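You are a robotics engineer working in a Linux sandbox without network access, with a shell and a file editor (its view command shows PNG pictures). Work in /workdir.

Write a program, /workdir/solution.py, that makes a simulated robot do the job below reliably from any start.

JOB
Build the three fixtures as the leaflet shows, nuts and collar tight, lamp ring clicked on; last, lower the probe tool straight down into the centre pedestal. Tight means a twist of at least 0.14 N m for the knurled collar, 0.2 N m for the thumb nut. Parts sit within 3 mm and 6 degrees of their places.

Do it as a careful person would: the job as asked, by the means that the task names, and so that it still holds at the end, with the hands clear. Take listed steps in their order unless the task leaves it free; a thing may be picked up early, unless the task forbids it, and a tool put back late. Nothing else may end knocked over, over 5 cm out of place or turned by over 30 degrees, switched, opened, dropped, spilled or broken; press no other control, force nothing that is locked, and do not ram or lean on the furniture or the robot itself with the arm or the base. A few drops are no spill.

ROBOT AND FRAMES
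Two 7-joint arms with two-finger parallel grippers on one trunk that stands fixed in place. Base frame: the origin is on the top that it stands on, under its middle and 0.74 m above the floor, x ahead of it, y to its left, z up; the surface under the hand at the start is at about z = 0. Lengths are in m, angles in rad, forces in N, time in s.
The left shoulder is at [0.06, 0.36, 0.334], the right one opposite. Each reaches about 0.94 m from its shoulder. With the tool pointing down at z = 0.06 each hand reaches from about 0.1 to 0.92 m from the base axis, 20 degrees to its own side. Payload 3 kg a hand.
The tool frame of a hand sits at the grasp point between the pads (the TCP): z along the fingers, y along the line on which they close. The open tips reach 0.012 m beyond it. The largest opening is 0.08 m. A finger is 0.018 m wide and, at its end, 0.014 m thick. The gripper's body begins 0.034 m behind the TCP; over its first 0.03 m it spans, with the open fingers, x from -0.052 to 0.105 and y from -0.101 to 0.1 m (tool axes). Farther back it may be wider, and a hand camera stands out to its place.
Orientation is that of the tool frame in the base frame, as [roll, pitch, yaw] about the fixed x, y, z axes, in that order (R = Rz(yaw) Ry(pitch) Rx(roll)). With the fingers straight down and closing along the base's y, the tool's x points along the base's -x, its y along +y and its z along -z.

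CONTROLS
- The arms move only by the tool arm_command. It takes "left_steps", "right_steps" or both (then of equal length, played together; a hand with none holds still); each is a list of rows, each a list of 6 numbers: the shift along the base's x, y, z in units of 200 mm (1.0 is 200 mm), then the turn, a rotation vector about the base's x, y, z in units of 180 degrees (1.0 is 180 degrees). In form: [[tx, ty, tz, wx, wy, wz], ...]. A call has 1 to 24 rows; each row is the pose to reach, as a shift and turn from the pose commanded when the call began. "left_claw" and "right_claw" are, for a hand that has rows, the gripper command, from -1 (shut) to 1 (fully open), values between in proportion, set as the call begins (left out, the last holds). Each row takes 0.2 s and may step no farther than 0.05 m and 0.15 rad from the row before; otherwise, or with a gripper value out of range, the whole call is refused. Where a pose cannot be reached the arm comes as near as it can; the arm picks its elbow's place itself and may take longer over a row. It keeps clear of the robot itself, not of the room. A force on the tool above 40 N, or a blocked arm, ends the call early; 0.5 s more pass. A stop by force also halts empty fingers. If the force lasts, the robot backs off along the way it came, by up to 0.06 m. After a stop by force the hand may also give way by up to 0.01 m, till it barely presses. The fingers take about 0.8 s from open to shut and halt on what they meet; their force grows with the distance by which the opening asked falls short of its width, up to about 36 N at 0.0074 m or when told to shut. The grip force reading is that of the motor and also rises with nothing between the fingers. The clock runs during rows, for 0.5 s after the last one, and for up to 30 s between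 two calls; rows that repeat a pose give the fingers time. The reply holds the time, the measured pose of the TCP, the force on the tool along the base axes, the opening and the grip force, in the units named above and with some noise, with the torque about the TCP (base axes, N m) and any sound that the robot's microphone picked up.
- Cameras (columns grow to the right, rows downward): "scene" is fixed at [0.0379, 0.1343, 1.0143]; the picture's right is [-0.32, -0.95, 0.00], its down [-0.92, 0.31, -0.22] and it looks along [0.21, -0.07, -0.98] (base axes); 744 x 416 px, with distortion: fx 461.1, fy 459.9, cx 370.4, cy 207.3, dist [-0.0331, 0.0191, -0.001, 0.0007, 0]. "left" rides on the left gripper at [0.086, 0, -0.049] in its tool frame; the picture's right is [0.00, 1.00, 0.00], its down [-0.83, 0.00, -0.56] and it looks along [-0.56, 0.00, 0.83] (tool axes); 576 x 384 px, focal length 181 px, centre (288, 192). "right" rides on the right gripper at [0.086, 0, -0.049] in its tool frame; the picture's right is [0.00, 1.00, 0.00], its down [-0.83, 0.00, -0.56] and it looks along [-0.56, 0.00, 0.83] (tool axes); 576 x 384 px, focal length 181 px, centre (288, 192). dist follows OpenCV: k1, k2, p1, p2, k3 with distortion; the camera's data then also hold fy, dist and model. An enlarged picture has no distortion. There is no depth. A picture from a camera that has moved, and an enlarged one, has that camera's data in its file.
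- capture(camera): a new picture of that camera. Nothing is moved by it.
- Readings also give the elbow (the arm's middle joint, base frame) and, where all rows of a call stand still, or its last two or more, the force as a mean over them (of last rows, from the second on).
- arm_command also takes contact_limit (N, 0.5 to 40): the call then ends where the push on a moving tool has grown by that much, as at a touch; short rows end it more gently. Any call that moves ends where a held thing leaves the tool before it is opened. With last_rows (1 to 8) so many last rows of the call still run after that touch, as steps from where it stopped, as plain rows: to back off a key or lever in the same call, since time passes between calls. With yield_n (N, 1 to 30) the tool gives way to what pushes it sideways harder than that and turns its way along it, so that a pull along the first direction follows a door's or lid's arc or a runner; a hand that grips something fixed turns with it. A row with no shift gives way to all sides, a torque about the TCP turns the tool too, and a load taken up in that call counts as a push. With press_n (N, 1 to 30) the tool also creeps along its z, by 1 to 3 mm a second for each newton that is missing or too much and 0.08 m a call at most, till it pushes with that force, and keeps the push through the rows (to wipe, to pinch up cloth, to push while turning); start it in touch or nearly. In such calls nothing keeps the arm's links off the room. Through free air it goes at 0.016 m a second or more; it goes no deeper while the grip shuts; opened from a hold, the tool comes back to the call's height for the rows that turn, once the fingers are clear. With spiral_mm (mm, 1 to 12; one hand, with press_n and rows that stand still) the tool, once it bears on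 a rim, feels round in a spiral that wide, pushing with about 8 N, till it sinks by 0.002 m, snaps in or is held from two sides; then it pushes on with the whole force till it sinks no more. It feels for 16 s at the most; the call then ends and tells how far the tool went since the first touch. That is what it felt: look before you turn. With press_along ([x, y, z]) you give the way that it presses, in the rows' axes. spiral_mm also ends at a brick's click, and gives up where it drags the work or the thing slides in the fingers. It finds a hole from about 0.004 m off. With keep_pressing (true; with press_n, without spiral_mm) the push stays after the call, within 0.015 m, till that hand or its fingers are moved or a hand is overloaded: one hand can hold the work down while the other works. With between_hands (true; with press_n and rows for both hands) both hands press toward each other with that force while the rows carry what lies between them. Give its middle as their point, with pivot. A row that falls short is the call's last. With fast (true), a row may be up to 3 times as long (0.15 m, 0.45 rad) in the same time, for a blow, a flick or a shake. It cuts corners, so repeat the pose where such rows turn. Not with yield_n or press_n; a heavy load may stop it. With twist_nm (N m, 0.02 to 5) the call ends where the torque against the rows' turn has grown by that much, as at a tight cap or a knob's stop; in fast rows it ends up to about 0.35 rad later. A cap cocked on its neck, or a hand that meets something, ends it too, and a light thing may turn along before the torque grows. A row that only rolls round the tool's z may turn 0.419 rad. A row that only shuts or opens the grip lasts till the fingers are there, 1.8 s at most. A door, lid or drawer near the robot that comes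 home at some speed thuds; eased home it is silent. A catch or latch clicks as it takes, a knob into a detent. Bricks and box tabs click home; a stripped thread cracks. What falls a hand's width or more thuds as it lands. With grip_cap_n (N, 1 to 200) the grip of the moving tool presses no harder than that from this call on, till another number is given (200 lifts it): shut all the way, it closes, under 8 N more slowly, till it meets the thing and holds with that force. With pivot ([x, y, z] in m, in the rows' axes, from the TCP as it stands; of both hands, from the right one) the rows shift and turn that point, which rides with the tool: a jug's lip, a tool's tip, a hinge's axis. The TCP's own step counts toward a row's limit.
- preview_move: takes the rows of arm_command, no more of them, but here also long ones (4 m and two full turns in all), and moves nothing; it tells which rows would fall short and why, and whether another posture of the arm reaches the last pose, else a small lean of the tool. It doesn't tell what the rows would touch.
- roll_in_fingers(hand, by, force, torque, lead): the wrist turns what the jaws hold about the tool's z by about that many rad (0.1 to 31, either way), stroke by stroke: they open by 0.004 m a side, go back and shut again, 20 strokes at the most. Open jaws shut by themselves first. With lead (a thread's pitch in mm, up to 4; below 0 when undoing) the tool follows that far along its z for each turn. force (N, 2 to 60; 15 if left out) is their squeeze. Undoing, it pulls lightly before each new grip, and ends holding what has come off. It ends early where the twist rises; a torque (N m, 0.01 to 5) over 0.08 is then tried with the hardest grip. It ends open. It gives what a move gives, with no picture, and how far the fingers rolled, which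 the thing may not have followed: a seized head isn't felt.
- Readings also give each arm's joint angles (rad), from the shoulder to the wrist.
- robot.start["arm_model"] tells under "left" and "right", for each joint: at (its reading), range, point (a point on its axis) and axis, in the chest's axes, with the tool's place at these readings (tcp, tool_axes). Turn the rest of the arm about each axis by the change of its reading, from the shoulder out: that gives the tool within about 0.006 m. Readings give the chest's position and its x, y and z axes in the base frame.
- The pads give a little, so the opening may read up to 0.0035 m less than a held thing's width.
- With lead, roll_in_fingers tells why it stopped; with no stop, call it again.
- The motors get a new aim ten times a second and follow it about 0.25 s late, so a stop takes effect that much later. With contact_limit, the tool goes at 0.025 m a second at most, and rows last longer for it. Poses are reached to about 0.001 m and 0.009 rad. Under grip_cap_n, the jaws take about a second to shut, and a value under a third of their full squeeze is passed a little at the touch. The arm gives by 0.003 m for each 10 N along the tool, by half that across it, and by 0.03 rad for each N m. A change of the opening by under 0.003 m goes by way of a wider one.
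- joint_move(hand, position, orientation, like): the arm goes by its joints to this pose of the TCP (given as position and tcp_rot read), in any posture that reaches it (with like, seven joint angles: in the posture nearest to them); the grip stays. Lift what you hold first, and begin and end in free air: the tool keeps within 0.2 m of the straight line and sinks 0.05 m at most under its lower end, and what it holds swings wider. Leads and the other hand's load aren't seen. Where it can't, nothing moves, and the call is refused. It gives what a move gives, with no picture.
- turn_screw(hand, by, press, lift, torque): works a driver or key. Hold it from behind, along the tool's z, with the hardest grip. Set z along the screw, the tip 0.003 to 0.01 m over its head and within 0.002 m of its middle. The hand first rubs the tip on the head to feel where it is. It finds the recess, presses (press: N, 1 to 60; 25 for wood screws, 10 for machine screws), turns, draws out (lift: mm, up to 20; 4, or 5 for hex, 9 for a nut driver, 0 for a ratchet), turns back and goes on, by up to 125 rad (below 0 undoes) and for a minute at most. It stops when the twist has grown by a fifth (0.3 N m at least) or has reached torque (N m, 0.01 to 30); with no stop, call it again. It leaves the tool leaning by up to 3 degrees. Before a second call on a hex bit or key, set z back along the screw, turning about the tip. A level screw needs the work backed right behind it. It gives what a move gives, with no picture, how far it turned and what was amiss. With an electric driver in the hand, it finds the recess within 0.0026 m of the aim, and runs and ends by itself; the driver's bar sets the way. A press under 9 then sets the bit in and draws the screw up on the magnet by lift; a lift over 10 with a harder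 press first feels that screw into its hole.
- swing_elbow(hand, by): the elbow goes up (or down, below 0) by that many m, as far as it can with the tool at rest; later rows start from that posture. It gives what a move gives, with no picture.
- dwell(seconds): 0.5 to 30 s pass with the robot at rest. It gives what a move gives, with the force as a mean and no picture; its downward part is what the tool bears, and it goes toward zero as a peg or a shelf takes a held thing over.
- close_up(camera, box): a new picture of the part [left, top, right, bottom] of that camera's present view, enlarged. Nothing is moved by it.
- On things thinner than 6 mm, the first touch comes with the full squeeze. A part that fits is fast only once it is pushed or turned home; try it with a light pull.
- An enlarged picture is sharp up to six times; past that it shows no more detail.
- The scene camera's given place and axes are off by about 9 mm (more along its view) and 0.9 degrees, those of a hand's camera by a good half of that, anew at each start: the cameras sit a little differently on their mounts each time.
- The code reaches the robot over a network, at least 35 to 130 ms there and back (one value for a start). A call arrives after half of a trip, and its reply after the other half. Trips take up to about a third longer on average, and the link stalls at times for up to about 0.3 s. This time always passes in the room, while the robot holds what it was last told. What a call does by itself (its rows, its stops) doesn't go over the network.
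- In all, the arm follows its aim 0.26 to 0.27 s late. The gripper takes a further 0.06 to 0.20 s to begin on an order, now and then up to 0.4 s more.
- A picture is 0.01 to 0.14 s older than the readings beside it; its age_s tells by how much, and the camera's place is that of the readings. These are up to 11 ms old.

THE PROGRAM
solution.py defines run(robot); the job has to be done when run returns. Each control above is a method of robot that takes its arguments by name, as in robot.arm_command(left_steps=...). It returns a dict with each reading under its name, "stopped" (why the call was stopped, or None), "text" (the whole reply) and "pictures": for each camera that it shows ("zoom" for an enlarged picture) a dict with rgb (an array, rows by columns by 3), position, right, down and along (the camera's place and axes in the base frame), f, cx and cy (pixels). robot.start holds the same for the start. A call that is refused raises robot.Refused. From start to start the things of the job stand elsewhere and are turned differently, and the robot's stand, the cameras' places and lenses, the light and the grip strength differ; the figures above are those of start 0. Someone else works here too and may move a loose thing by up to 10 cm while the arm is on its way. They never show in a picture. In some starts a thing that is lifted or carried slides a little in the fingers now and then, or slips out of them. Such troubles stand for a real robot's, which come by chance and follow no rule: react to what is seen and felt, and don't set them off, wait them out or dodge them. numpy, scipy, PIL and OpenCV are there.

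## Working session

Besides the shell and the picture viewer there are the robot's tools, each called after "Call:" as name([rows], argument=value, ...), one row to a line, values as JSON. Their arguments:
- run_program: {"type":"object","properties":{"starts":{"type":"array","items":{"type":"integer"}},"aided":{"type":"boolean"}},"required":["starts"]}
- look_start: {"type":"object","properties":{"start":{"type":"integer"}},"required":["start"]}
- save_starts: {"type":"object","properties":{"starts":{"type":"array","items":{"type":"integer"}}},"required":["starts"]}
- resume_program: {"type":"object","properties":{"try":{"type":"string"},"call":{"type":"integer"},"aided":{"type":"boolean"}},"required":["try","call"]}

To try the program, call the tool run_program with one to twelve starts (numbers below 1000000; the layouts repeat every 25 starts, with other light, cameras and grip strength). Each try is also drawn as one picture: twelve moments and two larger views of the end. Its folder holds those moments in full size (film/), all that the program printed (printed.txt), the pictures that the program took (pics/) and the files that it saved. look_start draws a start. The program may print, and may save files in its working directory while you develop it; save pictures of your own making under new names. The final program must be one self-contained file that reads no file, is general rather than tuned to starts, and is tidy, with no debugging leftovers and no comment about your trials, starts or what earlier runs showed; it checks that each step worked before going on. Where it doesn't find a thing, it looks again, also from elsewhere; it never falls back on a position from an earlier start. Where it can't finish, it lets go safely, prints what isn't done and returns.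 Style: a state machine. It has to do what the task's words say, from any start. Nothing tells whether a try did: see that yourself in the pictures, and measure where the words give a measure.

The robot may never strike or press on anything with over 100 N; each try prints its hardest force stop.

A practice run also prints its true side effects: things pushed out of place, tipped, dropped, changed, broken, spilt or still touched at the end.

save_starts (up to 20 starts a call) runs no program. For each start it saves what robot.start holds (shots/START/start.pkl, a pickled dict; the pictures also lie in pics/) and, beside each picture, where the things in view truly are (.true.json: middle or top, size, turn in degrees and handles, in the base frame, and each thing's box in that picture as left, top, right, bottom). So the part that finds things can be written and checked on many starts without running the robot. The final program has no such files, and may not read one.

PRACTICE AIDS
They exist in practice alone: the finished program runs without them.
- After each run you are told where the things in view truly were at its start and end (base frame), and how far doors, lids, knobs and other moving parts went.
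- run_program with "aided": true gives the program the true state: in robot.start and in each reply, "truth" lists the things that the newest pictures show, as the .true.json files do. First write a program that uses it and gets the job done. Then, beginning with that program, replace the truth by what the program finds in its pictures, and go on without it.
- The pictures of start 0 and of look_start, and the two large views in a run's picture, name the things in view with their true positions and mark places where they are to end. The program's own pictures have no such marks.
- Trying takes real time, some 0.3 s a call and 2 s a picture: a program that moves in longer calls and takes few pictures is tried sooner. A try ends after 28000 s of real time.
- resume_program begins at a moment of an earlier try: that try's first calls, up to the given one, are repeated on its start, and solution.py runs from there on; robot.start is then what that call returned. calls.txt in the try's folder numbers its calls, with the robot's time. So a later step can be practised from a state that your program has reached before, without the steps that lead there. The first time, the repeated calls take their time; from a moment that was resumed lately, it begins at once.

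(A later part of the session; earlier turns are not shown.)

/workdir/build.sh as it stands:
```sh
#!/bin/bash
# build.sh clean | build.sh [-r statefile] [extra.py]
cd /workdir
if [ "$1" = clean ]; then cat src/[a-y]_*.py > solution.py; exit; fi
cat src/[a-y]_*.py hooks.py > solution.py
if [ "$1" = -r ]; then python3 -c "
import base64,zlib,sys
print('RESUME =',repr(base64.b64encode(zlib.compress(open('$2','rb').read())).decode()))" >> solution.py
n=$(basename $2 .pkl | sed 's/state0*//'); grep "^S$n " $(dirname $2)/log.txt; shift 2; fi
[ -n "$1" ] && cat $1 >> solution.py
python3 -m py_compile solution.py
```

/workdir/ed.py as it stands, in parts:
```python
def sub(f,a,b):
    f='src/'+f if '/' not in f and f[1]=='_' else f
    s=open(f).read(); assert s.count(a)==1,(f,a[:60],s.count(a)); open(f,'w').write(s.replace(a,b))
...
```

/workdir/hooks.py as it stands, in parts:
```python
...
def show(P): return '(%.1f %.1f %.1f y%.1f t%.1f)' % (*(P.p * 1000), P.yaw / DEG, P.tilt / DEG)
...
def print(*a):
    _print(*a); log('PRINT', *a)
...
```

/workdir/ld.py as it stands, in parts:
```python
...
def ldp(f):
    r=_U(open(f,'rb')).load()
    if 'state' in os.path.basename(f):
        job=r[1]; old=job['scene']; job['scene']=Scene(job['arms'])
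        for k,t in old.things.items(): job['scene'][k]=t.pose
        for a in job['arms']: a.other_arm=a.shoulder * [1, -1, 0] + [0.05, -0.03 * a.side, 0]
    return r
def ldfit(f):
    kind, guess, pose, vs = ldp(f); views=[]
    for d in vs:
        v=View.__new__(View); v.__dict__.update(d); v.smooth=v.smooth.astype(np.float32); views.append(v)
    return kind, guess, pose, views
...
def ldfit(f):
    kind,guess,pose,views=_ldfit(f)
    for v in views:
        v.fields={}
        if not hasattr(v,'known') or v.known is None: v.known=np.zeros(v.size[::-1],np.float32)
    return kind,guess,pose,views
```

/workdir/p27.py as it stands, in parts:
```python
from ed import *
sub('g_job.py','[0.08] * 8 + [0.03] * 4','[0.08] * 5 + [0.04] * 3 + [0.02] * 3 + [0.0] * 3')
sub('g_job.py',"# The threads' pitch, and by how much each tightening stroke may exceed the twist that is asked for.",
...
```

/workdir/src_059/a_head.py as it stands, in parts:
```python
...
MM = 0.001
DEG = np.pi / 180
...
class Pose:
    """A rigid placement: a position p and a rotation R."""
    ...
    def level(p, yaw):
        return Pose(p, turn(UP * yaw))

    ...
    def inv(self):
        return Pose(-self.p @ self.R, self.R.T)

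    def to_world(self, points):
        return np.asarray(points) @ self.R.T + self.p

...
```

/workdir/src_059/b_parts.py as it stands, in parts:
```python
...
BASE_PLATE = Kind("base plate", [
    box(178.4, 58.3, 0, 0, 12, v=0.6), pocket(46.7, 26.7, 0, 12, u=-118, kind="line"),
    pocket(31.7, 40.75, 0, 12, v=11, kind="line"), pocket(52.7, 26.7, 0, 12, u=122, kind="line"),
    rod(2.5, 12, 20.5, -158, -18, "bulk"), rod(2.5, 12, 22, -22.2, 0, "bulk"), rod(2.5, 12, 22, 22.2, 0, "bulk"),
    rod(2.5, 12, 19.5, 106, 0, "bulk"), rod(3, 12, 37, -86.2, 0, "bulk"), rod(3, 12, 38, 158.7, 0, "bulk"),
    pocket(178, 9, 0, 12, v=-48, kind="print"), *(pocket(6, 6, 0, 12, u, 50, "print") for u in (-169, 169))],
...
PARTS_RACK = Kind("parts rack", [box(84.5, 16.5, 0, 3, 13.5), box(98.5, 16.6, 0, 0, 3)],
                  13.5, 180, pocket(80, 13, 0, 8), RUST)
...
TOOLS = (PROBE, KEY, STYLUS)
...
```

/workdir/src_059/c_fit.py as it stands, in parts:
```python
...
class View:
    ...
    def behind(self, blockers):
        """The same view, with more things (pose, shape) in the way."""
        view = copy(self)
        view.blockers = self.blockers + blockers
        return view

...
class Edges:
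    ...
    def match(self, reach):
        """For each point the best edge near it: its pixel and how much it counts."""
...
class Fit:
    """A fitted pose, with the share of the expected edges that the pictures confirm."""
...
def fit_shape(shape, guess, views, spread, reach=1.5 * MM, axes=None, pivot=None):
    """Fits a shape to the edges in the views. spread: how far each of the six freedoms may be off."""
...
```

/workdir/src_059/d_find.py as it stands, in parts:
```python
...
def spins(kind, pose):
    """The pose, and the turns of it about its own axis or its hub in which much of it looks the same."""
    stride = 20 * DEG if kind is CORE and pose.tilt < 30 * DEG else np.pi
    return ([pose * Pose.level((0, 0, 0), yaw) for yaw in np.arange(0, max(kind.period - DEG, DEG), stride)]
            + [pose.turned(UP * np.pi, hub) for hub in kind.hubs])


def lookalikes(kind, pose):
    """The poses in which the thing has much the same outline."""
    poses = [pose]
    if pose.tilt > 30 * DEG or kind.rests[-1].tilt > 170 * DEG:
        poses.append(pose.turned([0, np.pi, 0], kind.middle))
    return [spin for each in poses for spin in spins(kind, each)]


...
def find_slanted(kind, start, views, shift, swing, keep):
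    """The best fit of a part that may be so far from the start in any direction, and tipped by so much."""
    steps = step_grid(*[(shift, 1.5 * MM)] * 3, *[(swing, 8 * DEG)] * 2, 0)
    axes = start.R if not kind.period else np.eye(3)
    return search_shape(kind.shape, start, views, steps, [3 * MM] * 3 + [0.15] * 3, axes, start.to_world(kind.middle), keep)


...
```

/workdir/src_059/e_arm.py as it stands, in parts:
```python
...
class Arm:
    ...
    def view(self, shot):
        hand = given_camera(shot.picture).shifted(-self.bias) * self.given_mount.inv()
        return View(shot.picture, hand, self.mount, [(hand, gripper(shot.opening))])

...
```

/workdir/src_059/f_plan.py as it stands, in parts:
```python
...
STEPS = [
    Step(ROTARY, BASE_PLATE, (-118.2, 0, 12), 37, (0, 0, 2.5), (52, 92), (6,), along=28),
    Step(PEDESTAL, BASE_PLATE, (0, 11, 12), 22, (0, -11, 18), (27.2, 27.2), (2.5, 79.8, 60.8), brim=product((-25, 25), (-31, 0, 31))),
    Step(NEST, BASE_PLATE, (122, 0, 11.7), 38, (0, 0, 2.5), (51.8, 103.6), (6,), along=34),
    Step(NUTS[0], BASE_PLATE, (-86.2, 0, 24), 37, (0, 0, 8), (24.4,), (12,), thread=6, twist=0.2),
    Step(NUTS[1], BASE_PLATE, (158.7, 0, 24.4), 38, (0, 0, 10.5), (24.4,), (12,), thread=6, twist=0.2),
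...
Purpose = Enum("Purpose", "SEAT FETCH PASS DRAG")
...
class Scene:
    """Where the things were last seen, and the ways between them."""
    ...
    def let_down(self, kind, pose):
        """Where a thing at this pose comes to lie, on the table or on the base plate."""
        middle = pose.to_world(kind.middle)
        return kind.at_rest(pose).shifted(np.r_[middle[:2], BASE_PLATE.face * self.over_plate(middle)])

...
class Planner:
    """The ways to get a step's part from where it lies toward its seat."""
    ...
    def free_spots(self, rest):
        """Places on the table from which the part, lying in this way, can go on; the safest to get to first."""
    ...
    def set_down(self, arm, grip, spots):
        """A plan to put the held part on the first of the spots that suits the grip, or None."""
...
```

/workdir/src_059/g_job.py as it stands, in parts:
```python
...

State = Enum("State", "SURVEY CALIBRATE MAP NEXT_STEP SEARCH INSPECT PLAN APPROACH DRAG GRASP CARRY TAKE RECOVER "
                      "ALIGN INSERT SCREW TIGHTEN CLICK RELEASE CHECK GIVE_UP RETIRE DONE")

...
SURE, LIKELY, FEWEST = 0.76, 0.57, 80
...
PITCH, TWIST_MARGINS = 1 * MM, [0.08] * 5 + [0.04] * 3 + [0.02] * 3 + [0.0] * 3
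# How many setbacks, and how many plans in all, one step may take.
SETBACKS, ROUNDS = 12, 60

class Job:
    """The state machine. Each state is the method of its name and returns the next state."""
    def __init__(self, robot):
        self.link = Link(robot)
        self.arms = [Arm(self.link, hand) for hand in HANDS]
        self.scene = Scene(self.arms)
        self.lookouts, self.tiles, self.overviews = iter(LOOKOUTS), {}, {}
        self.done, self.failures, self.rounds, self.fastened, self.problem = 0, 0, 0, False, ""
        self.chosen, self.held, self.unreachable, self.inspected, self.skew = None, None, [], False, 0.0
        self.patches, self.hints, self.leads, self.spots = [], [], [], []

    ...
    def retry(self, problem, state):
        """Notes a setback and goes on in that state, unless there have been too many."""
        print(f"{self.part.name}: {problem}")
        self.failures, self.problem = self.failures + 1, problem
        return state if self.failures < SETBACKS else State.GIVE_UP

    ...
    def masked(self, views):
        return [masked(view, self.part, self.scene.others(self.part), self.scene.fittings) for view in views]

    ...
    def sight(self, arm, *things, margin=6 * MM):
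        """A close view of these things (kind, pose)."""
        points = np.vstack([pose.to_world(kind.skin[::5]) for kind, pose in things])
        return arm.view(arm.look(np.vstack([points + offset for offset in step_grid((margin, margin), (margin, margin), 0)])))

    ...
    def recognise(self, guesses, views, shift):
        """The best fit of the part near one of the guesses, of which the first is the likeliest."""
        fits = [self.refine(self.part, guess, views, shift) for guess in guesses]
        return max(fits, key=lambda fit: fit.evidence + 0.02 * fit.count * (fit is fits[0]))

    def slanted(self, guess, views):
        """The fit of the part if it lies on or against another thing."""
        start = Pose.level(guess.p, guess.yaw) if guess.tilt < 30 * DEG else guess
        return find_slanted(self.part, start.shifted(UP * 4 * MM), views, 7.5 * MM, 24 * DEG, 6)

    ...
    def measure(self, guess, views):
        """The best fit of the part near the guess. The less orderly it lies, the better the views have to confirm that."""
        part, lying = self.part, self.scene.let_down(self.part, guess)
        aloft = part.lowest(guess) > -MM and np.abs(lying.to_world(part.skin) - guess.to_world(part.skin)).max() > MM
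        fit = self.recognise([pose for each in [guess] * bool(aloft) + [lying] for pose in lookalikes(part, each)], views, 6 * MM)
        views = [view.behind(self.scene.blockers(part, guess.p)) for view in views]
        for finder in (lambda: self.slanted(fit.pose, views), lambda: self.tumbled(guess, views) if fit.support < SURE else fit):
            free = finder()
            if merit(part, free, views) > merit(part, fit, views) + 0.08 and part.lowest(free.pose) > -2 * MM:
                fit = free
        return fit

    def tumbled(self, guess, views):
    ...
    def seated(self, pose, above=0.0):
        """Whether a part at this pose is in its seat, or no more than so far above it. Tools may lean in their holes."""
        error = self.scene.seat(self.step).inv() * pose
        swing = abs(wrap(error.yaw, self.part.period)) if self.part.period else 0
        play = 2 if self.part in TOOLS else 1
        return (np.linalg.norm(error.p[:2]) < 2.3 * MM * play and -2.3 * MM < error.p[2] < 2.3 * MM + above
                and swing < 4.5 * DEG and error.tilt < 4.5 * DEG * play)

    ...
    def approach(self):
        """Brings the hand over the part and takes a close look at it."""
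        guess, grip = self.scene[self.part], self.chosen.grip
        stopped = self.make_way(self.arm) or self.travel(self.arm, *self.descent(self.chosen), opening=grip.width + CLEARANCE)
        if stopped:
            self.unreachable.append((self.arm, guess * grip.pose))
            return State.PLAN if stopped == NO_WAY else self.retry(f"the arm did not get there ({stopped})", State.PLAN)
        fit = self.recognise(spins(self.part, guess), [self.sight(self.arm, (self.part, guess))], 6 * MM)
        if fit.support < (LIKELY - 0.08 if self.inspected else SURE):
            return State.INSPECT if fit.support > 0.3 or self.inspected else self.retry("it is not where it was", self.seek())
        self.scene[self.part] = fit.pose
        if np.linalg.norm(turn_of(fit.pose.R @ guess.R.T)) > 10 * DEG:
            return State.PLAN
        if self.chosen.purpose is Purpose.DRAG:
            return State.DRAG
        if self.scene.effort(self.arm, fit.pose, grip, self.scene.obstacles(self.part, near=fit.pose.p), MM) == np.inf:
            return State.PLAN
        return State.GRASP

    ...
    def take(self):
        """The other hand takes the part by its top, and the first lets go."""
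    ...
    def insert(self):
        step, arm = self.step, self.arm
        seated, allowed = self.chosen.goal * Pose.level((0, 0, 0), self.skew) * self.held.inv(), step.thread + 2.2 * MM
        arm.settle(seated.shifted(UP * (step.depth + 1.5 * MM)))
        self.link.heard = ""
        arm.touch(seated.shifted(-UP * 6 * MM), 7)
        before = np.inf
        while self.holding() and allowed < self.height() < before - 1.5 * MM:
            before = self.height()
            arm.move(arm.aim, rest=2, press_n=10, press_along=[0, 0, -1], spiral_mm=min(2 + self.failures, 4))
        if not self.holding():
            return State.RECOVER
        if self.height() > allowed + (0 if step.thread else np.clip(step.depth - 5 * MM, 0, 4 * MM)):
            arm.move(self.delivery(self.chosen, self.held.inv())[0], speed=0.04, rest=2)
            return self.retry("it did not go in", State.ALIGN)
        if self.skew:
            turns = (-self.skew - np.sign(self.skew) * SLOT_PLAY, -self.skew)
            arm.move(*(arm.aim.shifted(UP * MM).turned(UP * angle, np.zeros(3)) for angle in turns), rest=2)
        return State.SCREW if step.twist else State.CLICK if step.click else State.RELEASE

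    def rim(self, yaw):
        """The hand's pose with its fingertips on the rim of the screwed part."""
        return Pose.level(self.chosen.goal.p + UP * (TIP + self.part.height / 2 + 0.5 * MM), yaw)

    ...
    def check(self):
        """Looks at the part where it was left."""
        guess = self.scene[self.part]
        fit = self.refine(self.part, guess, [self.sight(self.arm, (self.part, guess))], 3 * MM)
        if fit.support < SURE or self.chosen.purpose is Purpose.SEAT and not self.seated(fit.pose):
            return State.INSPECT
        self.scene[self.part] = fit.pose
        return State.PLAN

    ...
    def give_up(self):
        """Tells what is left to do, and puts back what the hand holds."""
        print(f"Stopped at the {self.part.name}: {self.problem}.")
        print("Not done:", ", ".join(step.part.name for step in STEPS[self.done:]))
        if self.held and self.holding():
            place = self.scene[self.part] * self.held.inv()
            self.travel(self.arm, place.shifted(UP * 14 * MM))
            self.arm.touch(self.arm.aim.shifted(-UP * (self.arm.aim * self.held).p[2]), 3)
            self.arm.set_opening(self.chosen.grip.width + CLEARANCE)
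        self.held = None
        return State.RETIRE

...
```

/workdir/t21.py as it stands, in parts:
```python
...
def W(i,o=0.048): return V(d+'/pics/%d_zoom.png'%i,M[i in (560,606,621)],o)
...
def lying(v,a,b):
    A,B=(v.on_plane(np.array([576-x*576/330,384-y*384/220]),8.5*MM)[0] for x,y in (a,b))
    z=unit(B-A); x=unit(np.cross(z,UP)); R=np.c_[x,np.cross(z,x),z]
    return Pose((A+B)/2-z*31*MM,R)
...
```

View /workdir/v/a.png

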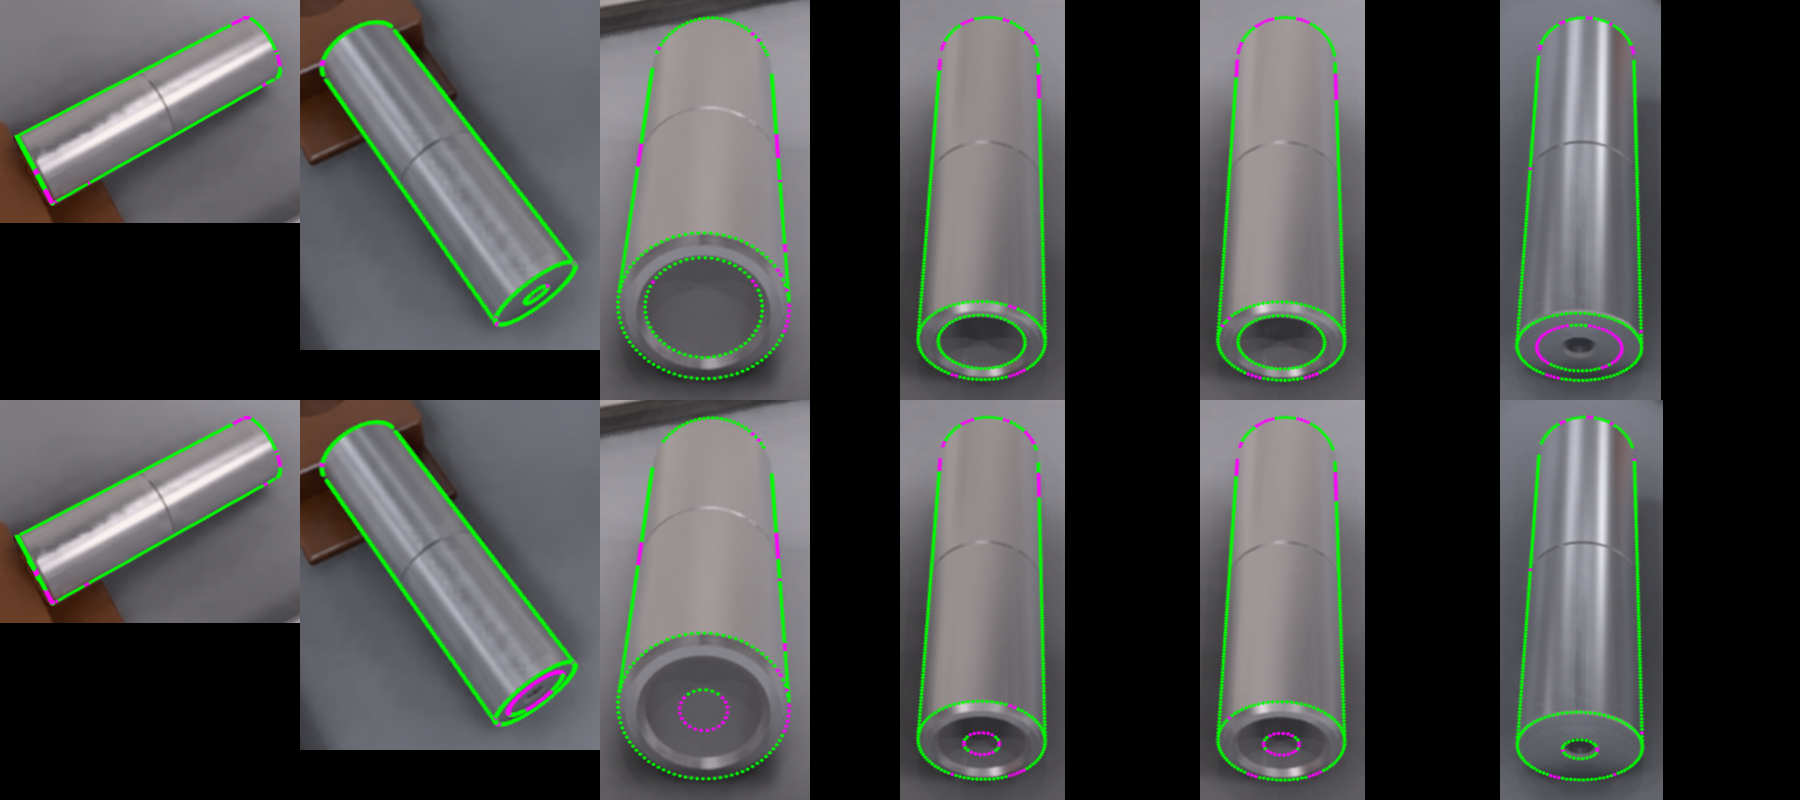

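```bash
cd /workdir && cat > p29.py <<'E'
from ed import *
sub('g_job.py','"ALIGN INSERT SCREW','"ALIGN INSERT SET_ASIDE SCREW')
sub('g_job.py','''# How many setbacks, and how many plans in all, one step may take.
SETBACKS, ROUNDS = 12, 60''','''# How many setbacks, and how many plans in all, one step may take; and how often a part may miss its seat in one grip.
SETBACKS, ROUNDS, MISSES = 12, 60, 3''')
sub('g_job.py','''self.done, self.failures, self.rounds, self.fastened, self.problem = 0, 0, 0, False, ""''',
 '''self.done, self.failures, self.rounds, self.misses, self.fastened, self.problem = 0, 0, 0, 0, False, ""''')
sub('g_job.py','''            return self.retry("it did not go in", State.ALIGN)
''','''            self.misses += 1
            return self.retry("it did not go in", State.ALIGN if self.misses < MISSES else State.SET_ASIDE)
''')
sub('g_job.py','''    def rim(self, yaw):''','''    def way_aside(self):
        """A plan to stand the held part on a free spot, or None."""
        planner = Planner(self.scene, self.step)
        return None if self.part in TOOLS else planner.set_down(self.arm, self.chosen.grip, islice(planner.free_spots(Pose()), 30))

    def set_aside(self):
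        """Puts down a part that will not go in, to see whether it is the right way round and to grip it anew."""
        plan = self.way_aside()
        self.chosen = plan or self.chosen
        return State.CARRY if plan else State.ALIGN

    def rim(self, yaw):''')
sub('g_job.py','''        if fit.support < SURE or self.chosen.purpose is Purpose.SEAT and not self.seated(fit.pose):
''','''        doubted, self.misses = self.misses >= MISSES, 0
        if doubted or fit.support < SURE or self.chosen.purpose is Purpose.SEAT and not self.seated(fit.pose):
''')
sub('g_job.py','''            place = self.scene[self.part] * self.held.inv()
''','''            plan = self.way_aside()
            place = (plan.goal if plan else self.scene[self.part]) * self.held.inv()
''')
sub('g_job.py','and puts back what the hand holds','and puts down what the hand holds')
sub('g_job.py','''    def slanted(self, guess, views):''','''    def right_way_round(self, fit, views):
        """The fit of a toppled part, or that of its reverse if the views clearly favour that."""
        if fit.pose.tilt < 30 * DEG:
            return fit
        part, spread = self.part, [MM, MM, MM, 0.03, 0.03, 0.03]
        views = [view.behind(self.scene.blockers(part, fit.pose.p)) for view in views]
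        same, *others = (fit_shape(part.shape, pose, views, spread, 1.2 * MM, pivot=pose.to_world(part.middle))
                         for pose in lookalikes(part, fit.pose))
        best = max(others, key=lambda other: other.evidence)
        return best if best.evidence > same.evidence + 0.025 * same.count and best.support > same.support + 0.02 else fit

    def slanted(self, guess, views):''')
sub('g_job.py','''                fit = free
        return fit
''','''                fit = free
        return self.right_way_round(fit, views)
''')
sub('g_job.py','''        fit = self.recognise(spins(self.part, guess), [self.sight(self.arm, (self.part, guess))], 6 * MM)
''','''        views = [self.sight(self.arm, (self.part, guess))]
        fit = self.right_way_round(self.recognise(spins(self.part, guess), views, 6 * MM), views)
''')
E
python3 p29.py
cat > t22.py <<'E'
from t21 import *
from t21 import K,W,lying
class A:
    def __init__(s,side): s.side=side; s.base=np.array([0.06,0.36*side,0])
j=Job.__new__(Job); j.arms=[A(1),A(-1)]; j.scene=Scene(j.arms); j.done=11
j.scene[BASE_PLATE]=Pose.level((0.31,-0.05,0),-90*DEG); j.scene[PARTS_RACK]=Pose.level((0.405,0.225,0),-90*DEG)
def ax(p): return np.round(p.R[:,2],2)
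for i,a,b,o in ((581,(163,152),(166,36),.025),(585,(164,169),(168,30),.025),(606,(172,28),(167,174),.025)):
    v=W(i,o); f=find_slanted(K,lying(v,a,b),[v],6*MM,8*DEG,4)
    for g in lookalikes(K,f.pose):
        r=j.right_way_round(j.recognise(spins(K,g),[v],6*MM),[v]); print(i,'true',ax(f.pose),'guess',ax(g),'->',ax(r.pose),'%.2f'%r.support)
vs=[W(552),W(560)]; f=find_slanted(K,lying(vs[1],(126,82),(192,167)),vs,6*MM,8*DEG,4)
for g in lookalikes(K,f.pose)+lookalikes(K,j.scene.let_down(K,f.pose)):
    r=j.measure(g,j.masked(vs)); print('two','true',ax(f.pose),'guess',ax(g),'->',ax(r.pose),'%.2f'%r.support)
E
cat > t23.py <<'E'
from ld import *
import re,time
# set-aside plans from recorded INSERT states
d='runs/054_start31'
for l in open(d+'/log.txt'):
    m=re.match(r'S(\d+) #\d+ (ALIGN|INSERT|CARRY) ',l)
    if m and os.path.exists(d+'/state%03d.pkl'%int(m[1])) and m[2]=='ALIGN':
        r=ldp(d+'/state%03d.pkl'%int(m[1])); j=Job.__new__(Job); j.__dict__.update(r[1]); t=time.time()
        s=j.set_aside(); print(j.part.name,s,j.chosen.purpose,show(j.chosen.goal),'%.1fs'%(time.time()-t),flush=True)
E
cat > t24.py <<'E'
from ld import *
import re,time
# does right_way_round disturb earlier fits of toppled parts?
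t0=time.time()
class S:
    def blockers(s,k,p): return []
for f in sorted(glob.glob('runs/0[345]*/log.txt'))[::-1]:
    d=os.path.dirname(f); st=None
    for l in open(f):
        m=re.match(r'S\d+ #\d+ (\w+)',l)
        if m: st=m[1]; first=True
        m=re.match(r'\s+FIT(\d+) refine (.*?) sup ([\d.]+) .* t([\d.]+)\)',l)
        if m and st=='APPROACH' and first and float(m[4])>30 and float(m[3])>0.49:
            first=False
            try: k,g,p,vs=ldfit(d+'/fit%03d.pkl'%int(m[1]))
            except Exception as e: continue
            j=Job.__new__(Job); j.scene=S(); j.done=[s.part for s in STEPS].index(k); fit=Fit(p,float(m[3]),1)
            r=j.right_way_round(fit,vs); print(d[5:],m[1],k.name,m[3],m[4],'kept' if r is fit else 'FLIPPED %.2f'%r.support,flush=True)
    if time.time()-t0>60: break
E
( (python3 t22.py; timeout 60 python3 t23.py) > /tmp/o1 2>&1 & python3 t24.py > /tmp/o2 2>&1; wait); cat /tmp/o1; grep -c kept /tmp/o2; grep kept /tmp/o2 | cut -d' ' -f3,4 | sort | uniq -c; grep -v kept /tmp/o2
```

```text
581 true [ 0.77 -0.64 -0.01] guess [ 0.77 -0.64 -0.01] -> [ 0.77 -0.64 -0.01] 0.88
581 true [ 0.77 -0.64 -0.01] guess [-0.77  0.64  0.01] -> [ 0.77 -0.64 -0.01] 0.88
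585 true [ 0.76 -0.64 -0.01] guess [ 0.76 -0.64 -0.01] -> [ 0.76 -0.64 -0.01] 0.90
585 true [ 0.76 -0.64 -0.01] guess [-0.76  0.64  0.01] -> [ 0.76 -0.64 -0.01] 0.90
606 true [ 0.77 -0.64  0.01] guess [ 0.77 -0.64  0.01] -> [ 0.77 -0.64  0.01] 0.95
606 true [ 0.77 -0.64  0.01] guess [-0.77  0.64 -0.01] -> [ 0.77 -0.64  0.01] 0.95
two true [ 0.08 -0.99 -0.09] guess [ 0.08 -0.99 -0.09] -> [ 0.06 -1.    0.  ] 0.64
two true [ 0.08 -0.99 -0.09] guess [-0.08  0.99  0.09] -> [-0.04  1.   -0.  ] 0.62
two true [ 0.08 -0.99 -0.09] guess [ 0.08 -1.    0.  ] -> [ 0.06 -1.    0.  ] 0.64
two true [ 0.08 -0.99 -0.09] guess [-0.08  1.   -0.  ] -> [-0.04  1.   -0.  ] 0.62
rotary base State.CARRY Purpose.FETCH (190.0 49.8 0.0 yaw -90.0 tilt 0.0) 0.0s
pedestal block State.CARRY Purpose.FETCH (190.0 -50.2 0.0 yaw -90.0 tilt 0.0) 0.0s
nest base State.CARRY Purpose.FETCH (165.0 -25.2 0.0 yaw -180.0 tilt 0.0) 0.0s
first thumb nut State.CARRY Purpose.FETCH (390.0 424.8 0.0 yaw 4.8 tilt 0.0) 0.1s
second thumb nut State.CARRY Purpose.FETCH (415.0 -175.2 0.0 yaw 122.1 tilt 0.0) 0.1s
chrome barrel State.CARRY Purpose.FETCH (190.0 49.8 0.0 yaw -145.5 tilt 0.0) 0.1s
steel plate State.CARRY Purpose.FETCH (190.0 49.8 0.0 yaw 0.0 tilt 0.0) 0.1s
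brass core State.CARRY Purpose.FETCH (190.0 49.8 0.0 yaw -90.0 tilt 0.0) 0.1s
blue ring State.CARRY Purpose.FETCH (190.0 49.8 0.0 yaw 71.5 tilt 0.0) 0.1s
spring contact State.CARRY Purpose.FETCH (140.0 24.8 0.0 yaw -52.1 tilt 0.0) 0.1s
green cell State.CARRY Purpose.FETCH (190.0 -0.2 0.0 yaw -82.4 tilt 0.0) 0.1s
pedestal barrel State.CARRY Purpose.FETCH (190.0 49.8 0.0 yaw -127.3 tilt 0.0) 0.1s
knurled collar State.CARRY Purpose.FETCH (165.0 24.8 0.0 yaw -172.5 tilt 0.0) 0.1s
lamp ring State.CARRY Purpose.FETCH (165.0 24.8 0.0 yaw 12.2 tilt 0.0) 0.1s
reader housing State.CARRY Purpose.FETCH (190.0 -50.2 0.0 yaw -90.0 tilt 0.0) 0.0s
key tool State.ALIGN Purpose.SEAT (309.9 81.0 39.2 yaw -90.0 tilt 0.0) 0.0s
stylus tool State.ALIGN Purpose.SEAT (314.7 -172.5 22.2 yaw -90.0 tilt 0.0) 0.0s
probe tool State.ALIGN Purpose.SEAT (309.9 -49.5 62.4 yaw -90.0 tilt 0.0) 0.0s
61
      1  
      3 brass core
      5 chrome barrel
      5 first thumb
     10 green cell
      1 key tool
      4 lamp ring
      6 nest base
      4 pedestal barrel
      5 probe tool
      4 rotary base
      6 second thumb
      7 spring contact
Traceback (most recent call last):
  File "/workdir/t24.py", line 18, in <module>
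  File "solution_src", line 1887, in right_way_round
  File "solution_src", line 1887, in <genexpr>
  File "solution_src", line 517, in fit_shape
  File "solution_src", line 441, in __init__
  File "solution_src", line 432, in visible_edges
  File "solution_src", line 391, in hidden
  File "solution_src", line 174, in distance
AttributeError: 'Prism' object has no attribute 'measures'
```

```bash
cd /workdir && ./build.sh clean && python3 -m py_compile solution.py && python3 - <<'E'
import ast,builtins,re
s=open('/workdir/solution.py').read(); t=ast.parse(s)
import importlib.util
spec=importlib.util.spec_from_file_location('sol','/workdir/solution.py'); m=importlib.util.module_from_spec(spec); spec.loader.exec_module(m)
print('states without method',[x.name for x in m.State if not hasattr(m.Job,x.name.lower())])
bound={n.id for n in ast.walk(t) if isinstance(n,ast.Name) and isinstance(n.ctx,ast.Store)}|{a.arg for a in ast.walk(t) if isinstance(a,ast.arg)}|{n.name for n in ast.walk(t) if isinstance(n,(ast.FunctionDef,ast.ClassDef,ast.ExceptHandler))}|set(dir(m))|set(dir(builtins))
print('undefined',{n.id for n in ast.walk(t) if isinstance(n,ast.Name)}-bound)
print('unused',[n for n in [x.name for x in ast.walk(t) if isinstance(x,(ast.FunctionDef,ast.ClassDef))]+[d for d in dir(m) if d[0]!='_'] if len(re.findall(r'\b'+n+r'\b',s))<2 and n.upper() not in m.State.__members__ and n[0]!='_'])
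E
cp -r src src_060; cp solution.py clean_060.py
```

```text
states without method ['DONE']
undefined set()
unused []
```

Call:
run_program(starts=[33,34,35])

```text
start 33: the program ran to its end; ended at 1330 s after 645 calls; force stops 0; side effects: none; picture: runs/060_start33/film.png
truly, at the start (base frame, m): rotary base middle [0.235, 0.205, 0.009], turned -80.0 degrees; steel plate middle [0.33, 0.215, 0.014], turned -89.0 degrees; chrome barrel middle [0.405, 0.288, 0.022], turned -90.0 degrees; blue ring middle [0.338, 0.366, 0.005], turned -84.0 degrees; brass core middle [0.405, 0.246, 0.02], turned -90.0 degrees; trial key tool middle [0.405, -0.325, 0.056], turned -90.0 degrees; pedestal block middle [0.198, -0.428, 0.02], turned -77.0 degrees; green cell middle [0.217, 0.393, 0.013], turned -114.0 degrees; spring contact middle [0.405, 0.204, 0.024], turned -90.0 degrees; pedestal barrel middle [0.405, 0.162, 0.035], turned -90.0 degrees; trial probe tool middle [0.405, -0.269, 0.047], turned -90.0 degrees; nest base middle [0.164, -0.237, 0.006], turned -87.0 degrees; reader housing middle [0.286, -0.335, 0.007], turned -67.0 degrees; trial stylus tool middle [0.405, -0.381, 0.047], turned -90.0 degrees; knurled collar middle [0.349, 0.288, 0.007], turned -81.0 degrees; lamp ring middle [0.378, 0.416, 0.005], turned -83.0 degrees
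truly, at the end (base frame, m): rotary base middle [0.31, 0.068, 0.021], turned -90.0 degrees; steel plate middle [0.31, 0.082, 0.027], turned -90.0 degrees; chrome barrel middle [0.31, 0.082, 0.034], turned -91.0 degrees; blue ring middle [0.31, 0.082, 0.034], turned -84.0 degrees; brass core middle [0.31, 0.082, 0.045], turned -88.0 degrees; trial key tool middle [0.31, 0.082, 0.07], turned -90.0 degrees; pedestal block middle [0.321, -0.05, 0.032], turned -89.0 degrees; green cell middle [0.346, -0.05, 0.031], turned 143.0 degrees; spring contact middle [0.31, -0.05, 0.042], turned -89.0 degrees; pedestal barrel middle [0.31, -0.05, 0.063], turned -90.0 degrees; trial probe tool middle [0.31, -0.049, 0.094], turned -90.0 degrees; nest base middle [0.31, -0.172, 0.018], turned -90.0 degrees; reader housing middle [0.31, -0.156, 0.028], turned -90.0 degrees; trial stylus tool middle [0.315, -0.172, 0.057], turned -90.0 degrees; knurled collar middle [0.31, -0.05, 0.053], turned -62.0 degrees; lamp ring middle [0.31, -0.05, 0.092], turned -128.0 degrees
pedestal block: it is not where it was

start 34: the program ran to its end; ended at 1338 s after 658 calls; force stops 0; side effects: none; picture: runs/060_start34/film.png
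truly, at the start (base frame, m): rotary base middle [0.195, 0.203, 0.009], turned -82.0 degrees; steel plate middle [0.344, 0.198, 0.01], turned -93.0 degrees; chrome barrel middle [0.405, 0.288, 0.022], turned -90.0 degrees; blue ring middle [0.231, 0.311, 0.005], turned -101.0 degrees; brass core middle [0.405, 0.246, 0.02], turned -90.0 degrees; trial key tool middle [0.405, -0.325, 0.056], turned -90.0 degrees; green cell middle [0.316, 0.268, 0.013], turned -61.0 degrees; spring contact middle [0.405, 0.204, 0.024], turned -90.0 degrees; pedestal barrel middle [0.405, 0.162, 0.035], turned -90.0 degrees; trial probe tool middle [0.405, -0.269, 0.047], turned -90.0 degrees; reader housing middle [0.33, -0.285, 0.007], turned -98.0 degrees; trial stylus tool middle [0.405, -0.381, 0.047], turned -90.0 degrees; knurled collar middle [0.338, 0.333, 0.007], turned -91.0 degrees; lamp ring middle [0.254, 0.384, 0.005], turned -76.0 degrees; thumb nut middle [0.38, 0.408, 0.009], turned -110.0 degrees; notebook middle [0.655, 0.43, 0.007], turned -82.0 degrees
truly, at the end (base frame, m): rotary base middle [0.31, 0.068, 0.021], turned -90.0 degrees; steel plate middle [0.31, 0.082, 0.027], turned -90.0 degrees; chrome barrel middle [0.309, 0.082, 0.034], turned -92.0 degrees; blue ring middle [0.31, 0.082, 0.034], turned -70.0 degrees; brass core middle [0.309, 0.082, 0.045], turned -90.0 degrees; trial key tool middle [0.309, 0.081, 0.07], turned -90.0 degrees; pedestal block middle [0.321, -0.05, 0.032], turned -90.0 degrees; green cell middle [0.346, -0.049, 0.031], turned -120.0 degrees; spring contact middle [0.31, -0.05, 0.042], turned -90.0 degrees; pedestal barrel middle [0.31, -0.049, 0.063], turned -89.0 degrees; trial probe tool middle [0.309, -0.05,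 0.094], turned -90.0 degrees; nest base middle [0.31, -0.172, 0.018], turned -90.0 degrees; reader housing middle [0.31, -0.156, 0.028], turned -90.0 degrees; trial stylus tool middle [0.315, -0.172, 0.057], turned -91.0 degrees; knurled collar middle [0.31, -0.05, 0.053], turned -84.0 degrees; lamp ring middle [0.31, -0.049, 0.092], turned -151.0 degrees

start 35: the program ran to its end; ended at 1357 s after 652 calls; force stops 0; side effects: none; picture: runs/060_start35/film.png
truly, at the start (base frame, m): steel plate middle [0.29, 0.237, 0.004], turned -124.0 degrees; chrome barrel middle [0.405, 0.288, 0.022], turned -90.0 degrees; blue ring middle [0.223, 0.249, 0.005], turned -67.0 degrees; brass core middle [0.405, 0.246, 0.02], turned -90.0 degrees; trial key tool middle [0.405, -0.325, 0.056], turned -90.0 degrees; pedestal block middle [0.183, -0.435, 0.02], turned -97.0 degrees; green cell middle [0.22, 0.366, 0.013], turned -113.0 degrees; spring contact middle [0.405, 0.204, 0.024], turned -90.0 degrees; pedestal barrel middle [0.405, 0.162, 0.035], turned -90.0 degrees; trial probe tool middle [0.405, -0.269, 0.047], turned -90.0 degrees; reader housing middle [0.242, -0.316, 0.007], turned -53.0 degrees; trial stylus tool middle [0.405, -0.381, 0.047], turned -90.0 degrees; knurled collar middle [0.311, 0.307, 0.007], turned -75.0 degrees; lamp ring middle [0.273, 0.365, 0.005], turned -124.0 degrees; thumb nut middle [0.467, 0.381, 0.009], turned -117.0 degrees; thumb nut middle [0.504, -0.419, 0.009], turned -94.0 degrees
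truly, at the end (base frame, m): rotary base middle [0.31, 0.068, 0.021], turned -90.0 degrees; steel plate middle [0.31, 0.083, 0.027], turned 90.0 degrees; chrome barrel middle [0.31, 0.082, 0.034], turned -83.0 degrees; blue ring middle [0.31, 0.082, 0.034], turned -6.0 degrees; brass core middle [0.311, 0.083, 0.045], turned -90.0 degrees; trial key tool middle [0.311, 0.082, 0.07], turned -90.0 degrees; pedestal block middle [0.321, -0.05, 0.032], turned -89.0 degrees; green cell middle [0.346, -0.049, 0.031], turned 157.0 degrees; spring contact middle [0.31, -0.049, 0.042], turned -90.0 degrees; pedestal barrel middle [0.31, -0.049, 0.063], turned -89.0 degrees; trial probe tool middle [0.309, -0.05, 0.094], turned -90.0 degrees; nest base middle [0.31, -0.172, 0.018], turned -90.0 degrees; reader housing middle [0.31, -0.156, 0.028], turned -90.0 degrees; trial stylus tool middle [0.317, -0.172, 0.057], turned -90.0 degrees; knurled collar middle [0.31, -0.05, 0.053], turned -70.0 degrees; lamp ring middle [0.31, -0.049, 0.092], turned 161.0 degrees
first thumb nut: it is not where it was
steel plate: the fingers met something on their way to it
```

```bash
cd /workdir && cmp solution.py clean_060.py && echo same && wc solution.py && ls -d runs/05[5-9]* runs/06* && ls runs/060_start33 && grep -n "open(\|np.load\|imread\|imwrite\|truth\|pickle" solution.py | head
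```

```text
same
  2345  16441 129053 solution.py
runs/055_start119
runs/055_start25
runs/055_start27
runs/055_start38
runs/056_start119
runs/057_start119
runs/058_start119
runs/059_start26
runs/059_start28
runs/059_start29
runs/059_start30
runs/060_start33
runs/060_start34
runs/060_start35
calls.txt
film
film.png
pics
printed.txt
solution.py
```

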